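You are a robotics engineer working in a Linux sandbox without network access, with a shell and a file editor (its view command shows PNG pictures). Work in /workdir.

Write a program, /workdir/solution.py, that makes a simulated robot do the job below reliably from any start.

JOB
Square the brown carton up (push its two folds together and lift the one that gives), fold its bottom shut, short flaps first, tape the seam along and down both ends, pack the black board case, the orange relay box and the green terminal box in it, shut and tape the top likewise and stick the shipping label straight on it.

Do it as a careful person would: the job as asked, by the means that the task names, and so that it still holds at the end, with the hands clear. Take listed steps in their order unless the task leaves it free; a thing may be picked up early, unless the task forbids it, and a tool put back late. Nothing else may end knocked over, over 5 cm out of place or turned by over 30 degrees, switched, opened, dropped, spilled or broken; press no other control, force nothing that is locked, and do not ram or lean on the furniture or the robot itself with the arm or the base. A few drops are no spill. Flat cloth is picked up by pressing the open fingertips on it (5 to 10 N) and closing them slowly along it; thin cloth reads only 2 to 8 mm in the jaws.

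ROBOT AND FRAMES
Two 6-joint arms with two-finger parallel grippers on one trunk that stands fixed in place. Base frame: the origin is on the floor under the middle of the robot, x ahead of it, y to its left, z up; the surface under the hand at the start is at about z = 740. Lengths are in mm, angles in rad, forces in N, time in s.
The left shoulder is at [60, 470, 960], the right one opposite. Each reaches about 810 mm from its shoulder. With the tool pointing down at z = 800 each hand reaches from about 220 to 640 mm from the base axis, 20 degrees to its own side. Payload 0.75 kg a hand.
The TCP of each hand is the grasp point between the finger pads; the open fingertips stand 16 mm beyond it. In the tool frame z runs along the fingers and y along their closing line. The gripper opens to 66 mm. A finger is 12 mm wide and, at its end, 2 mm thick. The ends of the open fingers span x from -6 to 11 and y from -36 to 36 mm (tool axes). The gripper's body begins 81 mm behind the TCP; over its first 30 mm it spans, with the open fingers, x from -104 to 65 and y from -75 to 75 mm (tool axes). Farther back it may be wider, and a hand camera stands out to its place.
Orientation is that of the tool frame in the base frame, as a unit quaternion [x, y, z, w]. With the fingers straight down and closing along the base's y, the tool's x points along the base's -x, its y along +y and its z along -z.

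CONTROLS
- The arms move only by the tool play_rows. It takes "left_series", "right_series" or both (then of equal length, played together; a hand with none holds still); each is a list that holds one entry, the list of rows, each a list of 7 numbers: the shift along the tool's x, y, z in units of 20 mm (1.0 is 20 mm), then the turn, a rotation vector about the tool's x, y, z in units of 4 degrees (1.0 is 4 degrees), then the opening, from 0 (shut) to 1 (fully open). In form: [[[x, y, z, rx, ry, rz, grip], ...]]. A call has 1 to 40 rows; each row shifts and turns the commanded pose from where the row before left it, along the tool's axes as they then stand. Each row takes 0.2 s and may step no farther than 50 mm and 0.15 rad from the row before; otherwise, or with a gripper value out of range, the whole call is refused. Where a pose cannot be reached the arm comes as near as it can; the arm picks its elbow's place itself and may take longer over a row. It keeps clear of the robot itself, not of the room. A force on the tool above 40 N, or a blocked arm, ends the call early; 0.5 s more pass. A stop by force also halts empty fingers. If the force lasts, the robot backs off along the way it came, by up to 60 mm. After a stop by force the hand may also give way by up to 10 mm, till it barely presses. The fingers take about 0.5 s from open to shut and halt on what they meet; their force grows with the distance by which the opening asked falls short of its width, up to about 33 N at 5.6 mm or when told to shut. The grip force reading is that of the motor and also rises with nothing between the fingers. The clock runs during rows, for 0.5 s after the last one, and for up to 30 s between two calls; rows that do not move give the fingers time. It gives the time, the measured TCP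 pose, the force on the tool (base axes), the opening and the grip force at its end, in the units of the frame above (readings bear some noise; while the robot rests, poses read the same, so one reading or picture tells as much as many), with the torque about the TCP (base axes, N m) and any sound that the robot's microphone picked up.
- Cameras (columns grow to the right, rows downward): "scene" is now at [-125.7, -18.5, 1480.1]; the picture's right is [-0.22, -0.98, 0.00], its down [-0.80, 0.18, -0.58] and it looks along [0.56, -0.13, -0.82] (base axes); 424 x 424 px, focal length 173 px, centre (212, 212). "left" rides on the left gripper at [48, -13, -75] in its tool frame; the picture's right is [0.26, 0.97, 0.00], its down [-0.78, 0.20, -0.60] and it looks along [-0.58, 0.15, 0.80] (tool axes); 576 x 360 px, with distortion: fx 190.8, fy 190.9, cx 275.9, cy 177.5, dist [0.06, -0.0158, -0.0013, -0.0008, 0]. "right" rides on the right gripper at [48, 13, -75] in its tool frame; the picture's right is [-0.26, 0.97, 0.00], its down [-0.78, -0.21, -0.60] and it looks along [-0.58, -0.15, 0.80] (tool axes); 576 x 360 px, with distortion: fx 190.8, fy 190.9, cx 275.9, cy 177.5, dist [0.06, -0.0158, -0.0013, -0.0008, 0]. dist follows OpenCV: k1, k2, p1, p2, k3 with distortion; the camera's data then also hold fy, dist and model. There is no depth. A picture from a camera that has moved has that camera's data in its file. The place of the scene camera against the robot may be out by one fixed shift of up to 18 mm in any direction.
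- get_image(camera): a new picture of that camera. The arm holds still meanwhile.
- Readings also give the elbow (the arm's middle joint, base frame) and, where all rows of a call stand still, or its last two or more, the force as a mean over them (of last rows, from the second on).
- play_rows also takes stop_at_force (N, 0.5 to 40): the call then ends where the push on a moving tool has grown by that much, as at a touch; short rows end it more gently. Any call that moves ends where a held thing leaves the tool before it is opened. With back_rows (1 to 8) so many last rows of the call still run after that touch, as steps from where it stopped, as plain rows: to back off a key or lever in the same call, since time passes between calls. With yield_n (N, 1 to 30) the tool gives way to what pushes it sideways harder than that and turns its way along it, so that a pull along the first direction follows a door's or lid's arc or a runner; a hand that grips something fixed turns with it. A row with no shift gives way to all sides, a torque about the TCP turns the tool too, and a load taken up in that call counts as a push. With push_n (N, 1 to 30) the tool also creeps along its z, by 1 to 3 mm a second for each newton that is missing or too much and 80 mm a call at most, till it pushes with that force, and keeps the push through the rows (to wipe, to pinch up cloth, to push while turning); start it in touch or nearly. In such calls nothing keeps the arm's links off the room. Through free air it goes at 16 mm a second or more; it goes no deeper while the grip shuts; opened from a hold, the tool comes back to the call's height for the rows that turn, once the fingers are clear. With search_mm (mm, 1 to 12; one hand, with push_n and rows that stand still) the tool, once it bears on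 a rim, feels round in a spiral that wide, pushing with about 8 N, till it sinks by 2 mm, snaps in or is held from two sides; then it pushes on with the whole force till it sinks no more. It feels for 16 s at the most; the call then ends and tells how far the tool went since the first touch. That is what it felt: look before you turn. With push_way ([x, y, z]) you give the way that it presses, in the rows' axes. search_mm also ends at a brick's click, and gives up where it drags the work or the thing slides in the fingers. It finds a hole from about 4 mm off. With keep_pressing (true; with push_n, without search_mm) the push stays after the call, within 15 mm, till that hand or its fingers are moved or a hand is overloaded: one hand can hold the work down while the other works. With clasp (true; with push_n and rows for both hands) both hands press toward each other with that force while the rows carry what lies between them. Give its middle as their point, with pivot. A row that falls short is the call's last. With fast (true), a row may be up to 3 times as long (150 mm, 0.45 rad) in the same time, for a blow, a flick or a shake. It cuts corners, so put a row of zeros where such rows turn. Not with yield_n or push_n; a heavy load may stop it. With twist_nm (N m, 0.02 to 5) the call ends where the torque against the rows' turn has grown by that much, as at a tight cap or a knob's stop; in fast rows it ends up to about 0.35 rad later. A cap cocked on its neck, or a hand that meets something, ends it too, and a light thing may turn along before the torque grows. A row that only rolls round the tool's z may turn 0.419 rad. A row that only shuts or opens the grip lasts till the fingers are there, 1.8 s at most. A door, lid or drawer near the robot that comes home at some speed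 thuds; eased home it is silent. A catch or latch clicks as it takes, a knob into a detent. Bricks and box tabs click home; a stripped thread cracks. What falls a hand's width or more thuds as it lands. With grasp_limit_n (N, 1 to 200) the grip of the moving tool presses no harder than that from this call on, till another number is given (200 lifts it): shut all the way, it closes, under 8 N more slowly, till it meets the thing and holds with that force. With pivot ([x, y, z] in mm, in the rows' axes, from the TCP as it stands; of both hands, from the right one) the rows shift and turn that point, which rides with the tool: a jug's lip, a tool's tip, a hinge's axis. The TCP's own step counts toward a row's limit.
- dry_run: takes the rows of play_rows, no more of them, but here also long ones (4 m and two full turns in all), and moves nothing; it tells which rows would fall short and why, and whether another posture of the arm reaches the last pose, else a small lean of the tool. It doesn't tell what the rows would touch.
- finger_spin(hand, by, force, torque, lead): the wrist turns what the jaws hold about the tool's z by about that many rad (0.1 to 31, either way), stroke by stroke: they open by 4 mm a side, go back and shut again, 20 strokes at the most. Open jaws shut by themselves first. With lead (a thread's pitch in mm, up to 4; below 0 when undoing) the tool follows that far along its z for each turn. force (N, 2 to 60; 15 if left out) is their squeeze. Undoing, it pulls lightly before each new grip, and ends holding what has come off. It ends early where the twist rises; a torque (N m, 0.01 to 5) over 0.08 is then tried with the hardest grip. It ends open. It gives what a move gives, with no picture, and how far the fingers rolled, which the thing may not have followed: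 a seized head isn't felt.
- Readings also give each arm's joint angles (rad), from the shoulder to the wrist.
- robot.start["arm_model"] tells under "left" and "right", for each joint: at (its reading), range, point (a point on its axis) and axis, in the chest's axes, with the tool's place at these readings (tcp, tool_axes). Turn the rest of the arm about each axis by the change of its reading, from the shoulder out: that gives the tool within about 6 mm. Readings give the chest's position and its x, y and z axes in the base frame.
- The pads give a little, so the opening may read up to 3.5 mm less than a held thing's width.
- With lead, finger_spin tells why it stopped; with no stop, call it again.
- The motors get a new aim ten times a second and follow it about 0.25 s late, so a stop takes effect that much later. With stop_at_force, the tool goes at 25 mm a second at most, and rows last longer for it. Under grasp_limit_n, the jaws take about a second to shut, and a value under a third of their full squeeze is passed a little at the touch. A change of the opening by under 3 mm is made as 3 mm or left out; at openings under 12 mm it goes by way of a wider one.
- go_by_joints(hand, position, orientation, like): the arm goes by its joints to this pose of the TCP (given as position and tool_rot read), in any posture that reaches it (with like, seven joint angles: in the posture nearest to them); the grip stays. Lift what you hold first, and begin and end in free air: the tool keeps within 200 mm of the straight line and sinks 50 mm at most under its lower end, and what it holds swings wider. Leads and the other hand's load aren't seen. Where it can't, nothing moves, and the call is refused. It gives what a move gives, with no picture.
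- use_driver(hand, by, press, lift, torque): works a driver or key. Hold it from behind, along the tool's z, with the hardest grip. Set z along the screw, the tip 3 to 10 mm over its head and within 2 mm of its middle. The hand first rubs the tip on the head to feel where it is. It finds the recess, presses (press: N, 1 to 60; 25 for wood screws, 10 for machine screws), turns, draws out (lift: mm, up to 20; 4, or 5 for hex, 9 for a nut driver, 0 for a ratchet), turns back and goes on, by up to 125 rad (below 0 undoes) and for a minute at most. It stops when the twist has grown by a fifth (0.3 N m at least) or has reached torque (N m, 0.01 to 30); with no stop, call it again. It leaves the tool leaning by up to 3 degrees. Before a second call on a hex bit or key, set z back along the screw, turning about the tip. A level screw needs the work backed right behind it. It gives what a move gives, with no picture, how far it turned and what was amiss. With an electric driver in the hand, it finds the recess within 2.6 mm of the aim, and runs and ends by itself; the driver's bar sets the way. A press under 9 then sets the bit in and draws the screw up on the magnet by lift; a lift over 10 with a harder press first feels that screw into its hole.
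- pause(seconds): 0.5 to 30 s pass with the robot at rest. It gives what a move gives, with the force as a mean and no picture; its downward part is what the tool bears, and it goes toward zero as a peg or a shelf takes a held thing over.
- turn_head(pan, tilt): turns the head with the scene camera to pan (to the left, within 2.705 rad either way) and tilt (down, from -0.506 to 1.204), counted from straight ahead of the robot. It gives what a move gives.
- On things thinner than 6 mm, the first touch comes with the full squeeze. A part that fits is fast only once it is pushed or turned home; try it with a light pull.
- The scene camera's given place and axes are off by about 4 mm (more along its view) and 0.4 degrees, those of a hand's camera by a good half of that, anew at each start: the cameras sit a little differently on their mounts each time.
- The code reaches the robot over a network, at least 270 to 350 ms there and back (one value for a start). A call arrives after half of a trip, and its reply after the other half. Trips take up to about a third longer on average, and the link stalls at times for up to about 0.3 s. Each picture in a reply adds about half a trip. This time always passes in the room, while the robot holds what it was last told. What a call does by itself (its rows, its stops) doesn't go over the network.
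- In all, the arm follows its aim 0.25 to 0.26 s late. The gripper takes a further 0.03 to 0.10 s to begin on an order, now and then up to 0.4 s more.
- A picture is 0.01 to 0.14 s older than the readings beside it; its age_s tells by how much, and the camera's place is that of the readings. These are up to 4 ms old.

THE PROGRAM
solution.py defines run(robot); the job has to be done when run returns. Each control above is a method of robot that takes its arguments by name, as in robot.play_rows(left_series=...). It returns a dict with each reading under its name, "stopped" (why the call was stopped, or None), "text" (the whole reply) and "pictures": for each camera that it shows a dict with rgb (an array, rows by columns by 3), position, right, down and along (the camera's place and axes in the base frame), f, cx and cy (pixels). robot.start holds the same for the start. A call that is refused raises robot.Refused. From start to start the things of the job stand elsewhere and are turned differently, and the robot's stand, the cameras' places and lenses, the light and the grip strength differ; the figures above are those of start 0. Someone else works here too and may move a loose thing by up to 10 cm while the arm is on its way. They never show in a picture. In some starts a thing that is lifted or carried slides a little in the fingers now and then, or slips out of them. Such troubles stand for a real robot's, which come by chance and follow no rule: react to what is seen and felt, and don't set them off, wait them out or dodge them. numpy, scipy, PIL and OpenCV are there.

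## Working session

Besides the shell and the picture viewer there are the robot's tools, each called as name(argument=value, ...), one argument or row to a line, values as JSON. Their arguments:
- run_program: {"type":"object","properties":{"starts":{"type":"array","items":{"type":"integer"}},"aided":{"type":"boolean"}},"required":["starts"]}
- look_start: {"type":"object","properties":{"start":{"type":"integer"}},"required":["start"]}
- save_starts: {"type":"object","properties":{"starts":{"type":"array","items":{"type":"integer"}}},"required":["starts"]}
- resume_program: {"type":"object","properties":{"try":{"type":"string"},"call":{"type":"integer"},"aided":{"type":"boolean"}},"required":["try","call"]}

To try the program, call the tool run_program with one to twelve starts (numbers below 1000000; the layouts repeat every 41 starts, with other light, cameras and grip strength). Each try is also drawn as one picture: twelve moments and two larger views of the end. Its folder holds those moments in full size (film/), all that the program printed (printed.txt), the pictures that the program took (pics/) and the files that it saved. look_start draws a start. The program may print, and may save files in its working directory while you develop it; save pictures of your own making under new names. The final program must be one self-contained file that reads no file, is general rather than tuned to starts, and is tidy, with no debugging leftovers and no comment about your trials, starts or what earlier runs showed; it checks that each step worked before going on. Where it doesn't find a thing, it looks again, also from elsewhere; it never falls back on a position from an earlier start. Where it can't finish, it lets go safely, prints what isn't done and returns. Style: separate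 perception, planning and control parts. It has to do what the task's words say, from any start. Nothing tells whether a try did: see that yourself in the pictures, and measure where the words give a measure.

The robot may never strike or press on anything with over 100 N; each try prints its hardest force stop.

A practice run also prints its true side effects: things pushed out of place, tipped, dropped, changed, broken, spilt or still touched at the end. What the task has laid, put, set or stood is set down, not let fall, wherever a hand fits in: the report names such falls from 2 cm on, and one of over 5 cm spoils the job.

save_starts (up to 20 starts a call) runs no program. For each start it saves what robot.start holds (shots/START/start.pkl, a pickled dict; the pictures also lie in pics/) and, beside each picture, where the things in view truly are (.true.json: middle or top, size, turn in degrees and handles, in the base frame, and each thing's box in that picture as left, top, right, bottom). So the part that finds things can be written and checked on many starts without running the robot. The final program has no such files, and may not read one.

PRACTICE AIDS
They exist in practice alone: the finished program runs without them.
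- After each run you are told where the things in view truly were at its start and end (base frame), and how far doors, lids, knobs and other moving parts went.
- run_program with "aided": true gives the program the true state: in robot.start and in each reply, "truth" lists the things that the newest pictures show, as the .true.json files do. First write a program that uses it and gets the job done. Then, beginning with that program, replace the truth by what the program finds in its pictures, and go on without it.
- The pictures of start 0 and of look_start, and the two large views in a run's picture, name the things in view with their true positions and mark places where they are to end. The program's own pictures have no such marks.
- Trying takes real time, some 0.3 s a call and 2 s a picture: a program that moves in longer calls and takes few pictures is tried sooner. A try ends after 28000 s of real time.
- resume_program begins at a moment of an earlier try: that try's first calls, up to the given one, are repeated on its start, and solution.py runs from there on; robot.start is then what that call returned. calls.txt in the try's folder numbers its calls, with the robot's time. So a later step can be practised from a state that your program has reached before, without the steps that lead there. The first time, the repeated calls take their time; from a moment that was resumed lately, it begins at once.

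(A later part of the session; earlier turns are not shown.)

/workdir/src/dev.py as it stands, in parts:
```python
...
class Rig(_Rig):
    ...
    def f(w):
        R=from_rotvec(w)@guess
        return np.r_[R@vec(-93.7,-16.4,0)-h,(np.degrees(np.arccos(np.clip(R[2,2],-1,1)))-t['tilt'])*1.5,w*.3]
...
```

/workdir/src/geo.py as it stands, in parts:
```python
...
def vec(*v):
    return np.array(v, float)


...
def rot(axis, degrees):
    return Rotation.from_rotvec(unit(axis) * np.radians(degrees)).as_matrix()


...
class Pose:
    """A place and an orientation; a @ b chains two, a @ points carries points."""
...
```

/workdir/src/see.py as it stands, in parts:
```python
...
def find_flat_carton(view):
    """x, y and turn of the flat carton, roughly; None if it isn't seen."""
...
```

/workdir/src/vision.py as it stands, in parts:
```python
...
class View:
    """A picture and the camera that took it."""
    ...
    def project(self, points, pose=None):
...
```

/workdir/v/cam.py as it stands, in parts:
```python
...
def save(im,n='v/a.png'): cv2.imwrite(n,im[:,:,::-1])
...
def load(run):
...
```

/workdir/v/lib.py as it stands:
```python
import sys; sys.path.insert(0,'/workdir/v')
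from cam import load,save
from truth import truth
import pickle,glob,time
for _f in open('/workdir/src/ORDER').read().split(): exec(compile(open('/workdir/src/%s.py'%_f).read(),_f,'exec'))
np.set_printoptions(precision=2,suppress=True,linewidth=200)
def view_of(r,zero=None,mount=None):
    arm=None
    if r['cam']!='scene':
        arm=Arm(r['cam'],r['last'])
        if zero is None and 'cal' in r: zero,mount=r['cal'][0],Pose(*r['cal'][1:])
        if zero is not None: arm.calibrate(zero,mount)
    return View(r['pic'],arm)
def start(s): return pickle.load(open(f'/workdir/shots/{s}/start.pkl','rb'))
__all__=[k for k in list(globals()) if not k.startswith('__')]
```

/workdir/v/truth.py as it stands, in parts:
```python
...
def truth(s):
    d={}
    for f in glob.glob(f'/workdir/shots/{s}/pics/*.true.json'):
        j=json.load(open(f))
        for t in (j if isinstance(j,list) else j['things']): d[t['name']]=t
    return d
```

View /workdir/v/a.png

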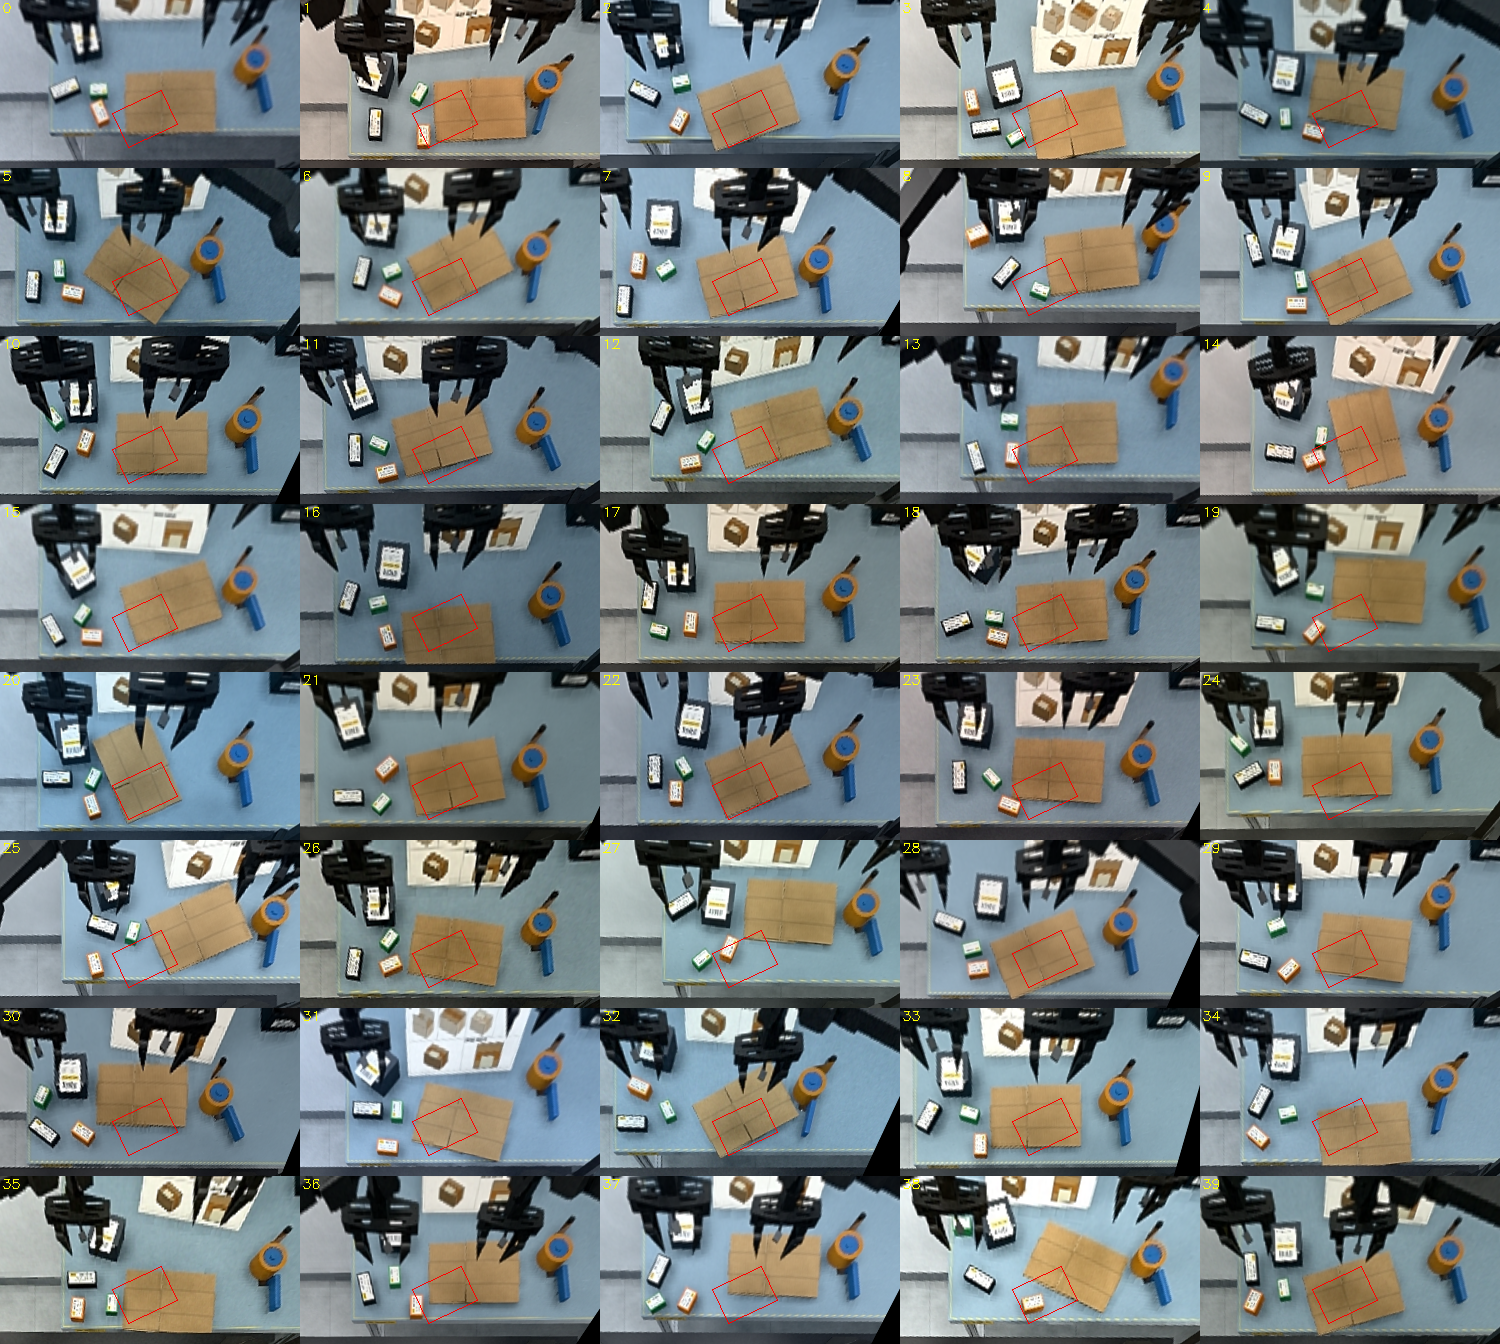

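```bash
cd /workdir && cat v/truth.py; cat > /tmp/z.py <<'E'
import sys; sys.path.insert(0,'/workdir/v')
from lib import *
names=set()
for s in range(40):
    T=truth(s); names|=set(T); f=lambda n:'%4d %4d %4d'%(*T[n]['centre'][:2],T[n]['yaw']) if n in T else '      -       '
    print('%2d'%s,'|'.join(f(n) for n in ('brown carton','label feeder','blue tape gun','carton leaflet','black board case','orange relay box','green terminal box')))
    if 'carton leaflet' in T: L=T['carton leaflet']
print([n for n in names if 'brown' not in n],L)
E
python3 /tmp/z.py
```

```text
import json,glob
def truth(s):
    d={}
    for f in glob.glob(f'/workdir/shots/{s}/pics/*.true.json'):
        j=json.load(open(f))
        for t in (j if isinstance(j,list) else j['things']): d[t['name']]=t
    return d
 0  450 -179  -90| 674   88  -78|      -       |      -       | 496  172  -68| 396   31   24| 489   36  -88
 1  418 -223  -88| 531  122 -106| 466 -541  -16|      -       | 355  125   -2| 303  -67 -179| 476  -50  150
 2  386  -93  -72| 637  164  -76|      -       |      -       | 463  256   63| 345  115  -28| 501  108  -76
 3  343 -222  -80| 488   -3  -75| 476 -656    9| 683 -328  -87| 340   75  -82| 442  131 -170| 300  -47  121
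 4       -       | 536   81 -101|      -       |      -       | 395  218 -117| 318  -19   74| 378   93 -177
 5       -       | 620  202  -94| 453 -396   11|      -       | 373  312   -4| 340  151   79| 436  206    1
 6  428 -152  -63| 586   99  -99|      -       |      -       | 421  177  167| 321   62 -115| 423   57  -67
 7  399  -81  -76| 598  173  -93|      -       |      -       | 317  337  176| 457  278   -7| 439  171  124
 8  466 -261  -83| 603    3  -87| 541 -595  -17|      -       | 417   14  -42| 564  131  112| 342 -122 -112
 9  359 -137  -66| 515   90 -103|      -       |      -       | 517  227   15| 289   56   89| 387   39 -170
10       -       | 561  110  -90|      -       |      -       | 344  220  153| 414   97  161| 513  223   39
11  427  -75  -76| 588  183  -69|      -       |      -       | 389  203   -1| 290   77  103| 405  107 -114
12  466 -225  -75| 566   50  -76| 479 -563   20|      -       | 519  188  -25| 328   73  -80| 420   10  -35
13  455 -192  -88| 634   30  -79|      -       | 822 -341  -94| 354  124   17| 362  -22   -5| 499  -11  -92
14       -       | 587   83 -106| 454 -507    6| 763 -314  -99| 382  118   82| 350  -17  111| 442  -47   -7
15  430 -183  -73| 540  126  -59| 469 -539   19|      -       | 333  225 -151| 302   67   87| 392  106  -35
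16  318 -102  -85| 585   45  -97|      -       |      -       | 482  224  162| 319   70   17| 455  107  -75
17  425 -135  -90| 561  110  -90| 449 -533    5|      -       | 479  236  173| 367   69  174| 341  196   75
18  420 -157  -87| 615  101 -124| 480 -508   -5|      -       | 372  197  -69| 312   31   75| 394   44   81
19       -       | 556  120  -62| 476 -628   13| 760 -196  -93| 364  158  -99| 331  -16  -43| 493  -19   78
20       -       | 548  133  -83|      -       |      -       | 425  204  -90| 309   61 -161| 422   57  154
21  405 -104  -79| 591  235  -73|      -       |      -       | 330  250   90| 438   96  -47| 304  118  139
22  408 -129  -69| 592   59  -99|      -       |      -       | 433  213  180| 342  128   -2| 443   97 -149
23  454 -136  -94| 598  120 -100|      -       | 729 -249  -90| 417  189    1| 295  -13 -111| 406   58 -137
24  475  -85  -90| 611  160  -90| 499 -483    5|      -       | 432  240  120| 438  133 -180| 554  275   44
25  459 -297  -67| 627  -13  -73| 478 -637  -10|      -       | 490   24   70| 333   54   15| 463  -97  -17
26  423 -123  -99| 561  110  -90| 449 -533    5|      -       | 348  216   -8| 337   68  -66| 440   73  142
27       -       | 563  -34  -97| 530 -625   13|      -       | 583  114  123| 406  -81  -23| 365   28  -50
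28  370  -58  -68| 588   78  -97|      -       |      -       | 514  247 -111| 325  130  -82| 409  156  -76
29       -       |      -       |      -       |      -       | 356  210   75| 315   70  -45| 491  122  112
30  517  -54  -92| 552  152  -90|      -       |      -       | 355  266   53| 347  108   55| 494  273  -24
31  417 -162 -104| 577  100 -129|      -       | 694 -220  -87| 440  148  -93| 288   67   84| 432   30  177
32  416  -85  -62| 670  198 -105| 488 -402  -13|      -       | 392  309   88| 530  276 -115| 438  163   24
33  425  -35  -90| 561  210  -90|      -       |      -       | 420  322  -29| 300  113   -1| 428  156   73
34  329 -143  -85| 620  105  -95|      -       |      -       | 471  205  152| 323  215 -132| 419   95  -76
35  347 -174  -94| 573    8 -107|      -       |      -       | 426  105   91| 301  122  175| 324  -16  176
36       -       | 611   60  -90| 499 -583    5|      -       | 405  178 -167| 328  -24  179| 450   63 -177
37       -       | 611  110  -90|      -       |      -       | 460  217  156| 337  100  -27| 329  229  123
38       -       | 638   39  -72| 482 -577   16|      -       | 443  112   59| 341 -101  104| 654  182   92
39  368 -110  -74| 549   86  -88|      -       |      -       | 481  230    4| 343  220  156| 395   99 -171
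['label feeder', 'orange relay box', 'blue tape gun', 'black board case', 'carton leaflet', 'shipping label', 'green terminal box'] {'name': 'carton leaflet', 'centre': [694.0, -220.0, 873.0], 'size': [420.0, 193.0, 265.0], 'yaw': -87.0, 'tilt': 0, 'foot_top_z': [740.0, 1005.0], 'box': [32, 190, 189, 370]}
```

```bash
cd /workdir && cat > /tmp/z.py <<'E'
import sys; sys.path.insert(0,'/workdir/v')
from lib import *
ims=[]
for s in (14,20,5,17):
    p=start(s)['pictures']['scene']; v=View(p); f=find_flat_carton(v); print(s,f,[(n,t['centre'],t.get('axis')) for n,t in truth(s).items() if 'wall' in n])
    k=.8; x,y=np.meshgrid(np.arange(720,220,-1/k),np.arange(100,-400,-1/k),indexing='ij'); uv=v.project(np.stack([x,y,0*x+746],-1)).astype(np.float32)
    ims.append(cv2.remap(np.asarray(p['rgb']),uv[...,0],uv[...,1],cv2.INTER_CUBIC))
save(np.hstack(ims),'/workdir/v/a.png')
print([ (s,find_flat_carton(View(start(s)['pictures']['scene']))) for s in (4,10,19,27,29,36,37,38)])
E
python3 /tmp/z.py
```

```text
14 [ 523.75 -225.   -166.  ] [('brown carton left wall', [342.0, -261.0, 748.0], [0.23, -0.97, 0.0]), ('brown carton back wall', [522.0, -218.0, 751.0], [0.23, -0.97, 0.0])]
20 [ 530.26  -90.71 -158.  ] [('brown carton left wall', [364.0, -167.0, 748.0], [0.4, -0.92, 0.0]), ('brown carton back wall', [534.0, -94.0, 751.0], [0.4, -0.92, 0.0])]
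5 [ 470.84  -53.68 -124.  ] [('brown carton back wall', [384.0, -168.0, 751.0], [-0.81, 0.59, 0.0]), ('brown carton left wall', [492.0, -18.0, 748.0], [-0.81, 0.59, 0.0])]
17 [ 422. -135.  -90.] [('brown carton back wall', [425.0, -285.0, 751.0], [-1.0, 0.0, 0.0]), ('brown carton left wall', [425.0, -100.0, 748.0], [-1.0, 0.0, 0.0])]
[(4, array([ 488.93, -120.69,  -98.  ])), (10, array([ 426., -143.,  -90.])), (19, array([ 520.9, -216.5,  -94. ])), (27, array([ 577.96, -260.59,  -94.  ])), (29, array([ 434.67, -151.91,  -96.  ])), (36, array([ 470., -195.,  -90.])), (37, array([ 502.17, -195.07,  -92.  ])), (38, array([ 524.16, -209.66, -114.  ]))]
```

View /workdir/v/a.png

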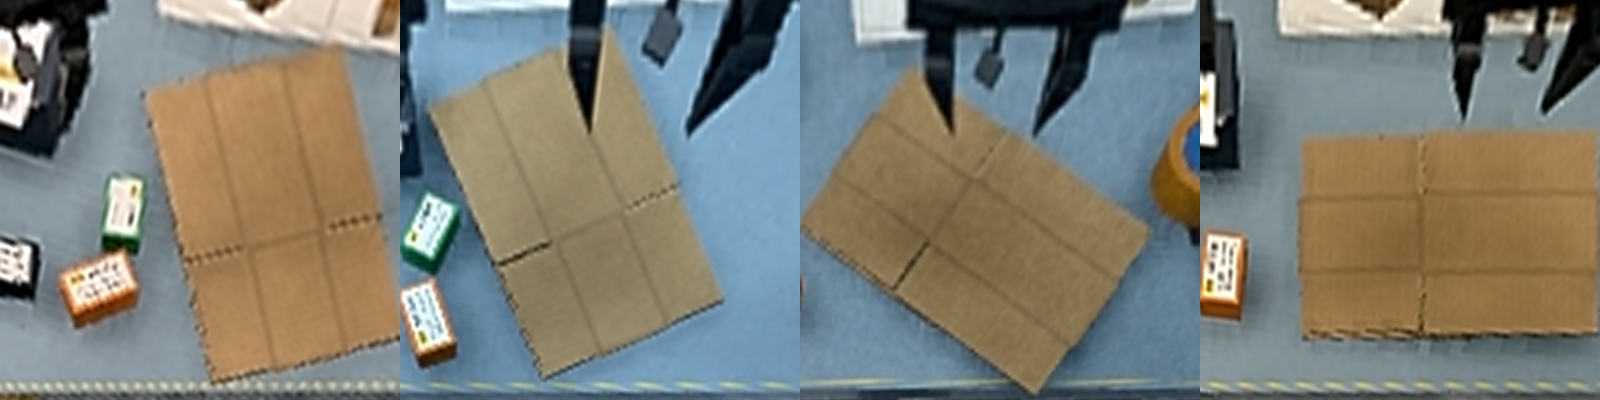

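```bash
cd /workdir && grep -l "drag" exp/*.py; grep -n "8\*Z\|10\*Z" exp/e1[0-9].py exp/e[4-9].py | head -5; ls -la runs | tail -12; du -sh runs; cat > /tmp/z.py <<'E'
import sys; sys.path.insert(0,'/workdir/v')
from lib import *
rec={r['n']:r for r in load('057')}
print([(n,r['cam'][0]) for n,r in rec.items()])
ims=[]
for n in (359,365,378,396):
    i=rec[n]['pic']['rgb']; ims.append(np.ascontiguousarray(i[::-1,::-1]))
save(np.vstack([np.hstack(ims[:2]),np.hstack(ims[2:4])]),'/workdir/v/a.png')
E
python3 /tmp/z.py
```

```text
drwxr-xr-x  4 agent agent 4096 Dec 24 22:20 046_start17
drwxr-xr-x  4 agent agent 4096 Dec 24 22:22 047_start17
drwxr-xr-x  4 agent agent 4096 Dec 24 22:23 048_start17
drwxr-xr-x  4 agent agent 4096 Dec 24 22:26 049_start17
drwxr-xr-x  4 agent agent 4096 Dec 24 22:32 050_start17
drwxr-xr-x  4 agent agent 4096 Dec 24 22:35 051_start17
drwxr-xr-x  4 agent agent 4096 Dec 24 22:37 052_start17
drwxr-xr-x  4 agent agent 4096 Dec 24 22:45 053_start17
drwxr-xr-x  4 agent agent 4096 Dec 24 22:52 054_start17
drwxr-xr-x  4 agent agent 4096 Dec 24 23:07 055_start17
drwxr-xr-x  4 agent agent 4096 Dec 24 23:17 056_start17
drwxr-xr-x  4 agent agent 4096 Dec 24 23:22 057_start17
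1.7G	runs
[(17, 's'), (20, 's'), (23, 'r'), (30, 's'), (32, 's'), (44, 'l'), (53, 's'), (61, 's'), (73, 's'), (74, 'r'), (78, 'r'), (87, 'r'), (93, 's'), (102, 'l'), (103, 's'), (117, 'l'), (121, 'l'), (124, 'l'), (128, 's'), (141, 'l'), (143, 'r'), (151, 'l'), (152, 'r'), (157, 's'), (165, 's'), (173, 's'), (182, 's'), (189, 's'), (193, 'l'), (205, 's'), (210, 'r'), (218, 'r'), (220, 'r'), (226, 'r'), (229, 'l'), (241, 's'), (247, 'r'), (257, 'r'), (259, 'r'), (265, 'r'), (269, 'l'), (284, 's'), (288, 'r'), (296, 'r'), (298, 'r'), (304, 'r'), (312, 's'), (319, 'l'), (329, 's'), (339, 's'), (350, 's'), (351, 'r'), (359, 'r'), (365, 'r'), (369, 's'), (378, 'l'), (379, 's'), (392, 'l'), (396, 'l'), (399, 'l'), (403, 's'), (415, 'l'), (419, 'r'), (422, 'r'), (425, 'r'), (430, 'l'), (432, 'l'), (435, 'l'), (437, 'l'), (439, 'l'), (440, 's'), (445, 'l'), (446, 'r'), (447, 's'), (454, 'r'), (456, 'r'), (458, 'r'), (460, 'r'), (462, 'r'), (465, 'r'), (467, 'r'), (469, 'r'), (470, 'l'), (473, 'r'), (478, 'r'), (479, 's')]
```

View /workdir/v/a.png

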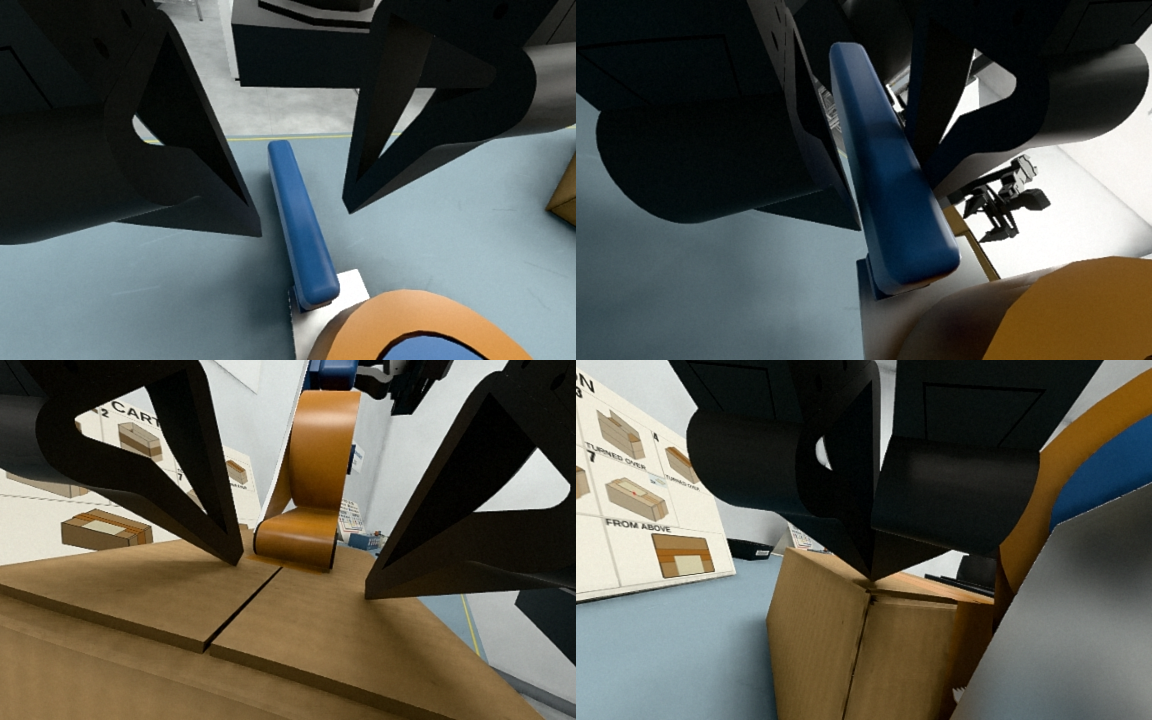

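```bash
cd /workdir && python3 -c "import cv2;print(cv2.__version__)"; cat > /tmp/z.py <<'E'
import sys; sys.path.insert(0,'/workdir/v')
from lib import *
rec={r['n']:r for r in load('057')}
d=vec(-2.3,2,0)
def top(n,name,z,half,k,turn=0):
    r=rec[n]; v=view_of(r); t={t['name']:t for t in r['truth']}[name]; P=Pose((*(vec(*t['centre'])+d)[:2],z),rot(Z,t['yaw']+turn))
    x,y=np.meshgrid(np.arange(-half[0],half[0],1/k),np.arange(half[1],-half[1],-1/k)); uv=v.project(P@np.stack([x,y,0*x],-1)).astype(np.float32)
    im=cv2.remap(r['pic']['rgb'],uv[...,0],uv[...,1],cv2.INTER_CUBIC)
    for g in range(-200,201,20):
        im[:,max(0,min(im.shape[1]-1,int((g+half[0])*k)))][::4]=(255,0,0); im[max(0,min(im.shape[0]-1,int((half[1]-g)*k)))][::4]=(255,0,0)
    return im
a=np.hstack([top(193,'black board case',766,(80,50),2.5),top(229,'orange relay box',774,(80,50),2.5),top(269,'green terminal box',770,(80,50),2.5)])
b=np.hstack([top(359,'blue tape gun',785,(200,80),1.5),top(189,'blue tape gun',795,(200,80),1.5)])
c=np.hstack([top(189,'shipping label',815,(100,80),1.5,90),top(193,'shipping label',815,(100,80),1.5,90),top(189,'black board case',766,(100,80),1.5),top(189,'orange relay box',774,(100,80),1.5)])
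save(np.vstack([a,b,c]),'/workdir/v/a.png')
E
python3 /tmp/z.py
```

```text
4.12.0Traceback (most recent call last):
  File "/tmp/z.py", line 13, in <module>
    b=np.hstack([top(359,'blue tape gun',785,(200,80),1.5),top(189,'blue tape gun',795,(200,80),1.5)])
                                                           ~~~^^^^^^^^^^^^^^^^^^^^^^^^^^^^^^^^^^^^^^
  File "/tmp/z.py", line 6, in top
    r=rec[n]; v=view_of(r); t={t['name']:t for t in r['truth']}[name]; P=Pose((*(vec(*t['centre'])+d)[:2],z),rot(Z,t['yaw']+turn))
                              ~~~~~~~~~~~~~~~~~~~~~~~~~~~~~~~~~^^^^^^
KeyError: 'blue tape gun'
```

View /workdir/v/a.png

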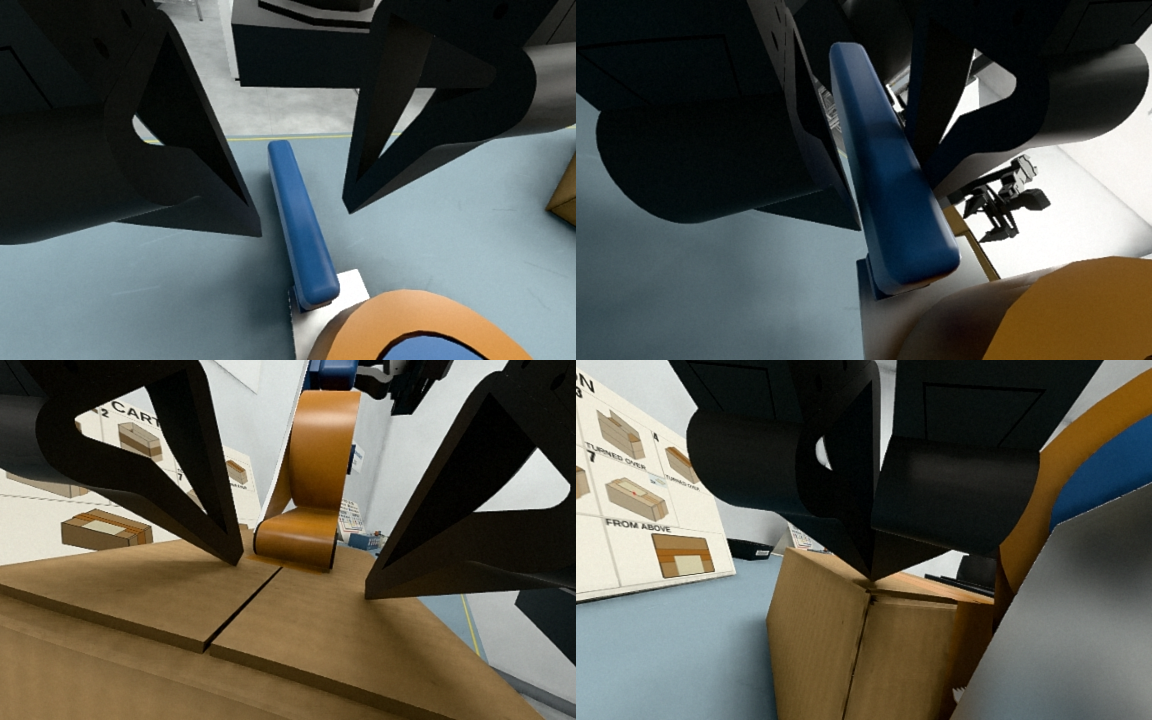

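```bash
cd /workdir && cat >> v/lib.py <<'E'
def old_recs(run='057'):
    rec={}; T={}
    for r in load(run):
        for t in r['truth'] or []: T[t['name']]=t
        r['T']=dict(T); rec[r['n']]=r
    return rec
_s=start(17); P17=pickle.load(open('/workdir/cal/%s.pkl'%'_'.join('%.0f'%x for x in _s['left_position']+_s['right_position']),'rb')); D17=np.r_[P17[:2]-(425,-135),0]
__all__=[k for k in list(globals()) if not k.startswith('__')]
E
sed -i "s/^rec=.*/rec=old_recs()/; s/^d=.*/d=D17; print(d)/; s/t={t\['name'\]:t for t in r\['truth'\]}\[name\]/t=r['T'][name]/; s/top(189,'blue tape gun'/top(350,'blue tape gun'/" /tmp/z.py; python3 /tmp/z.py
```

```text
[-1.46  2.92  0.  ]
```

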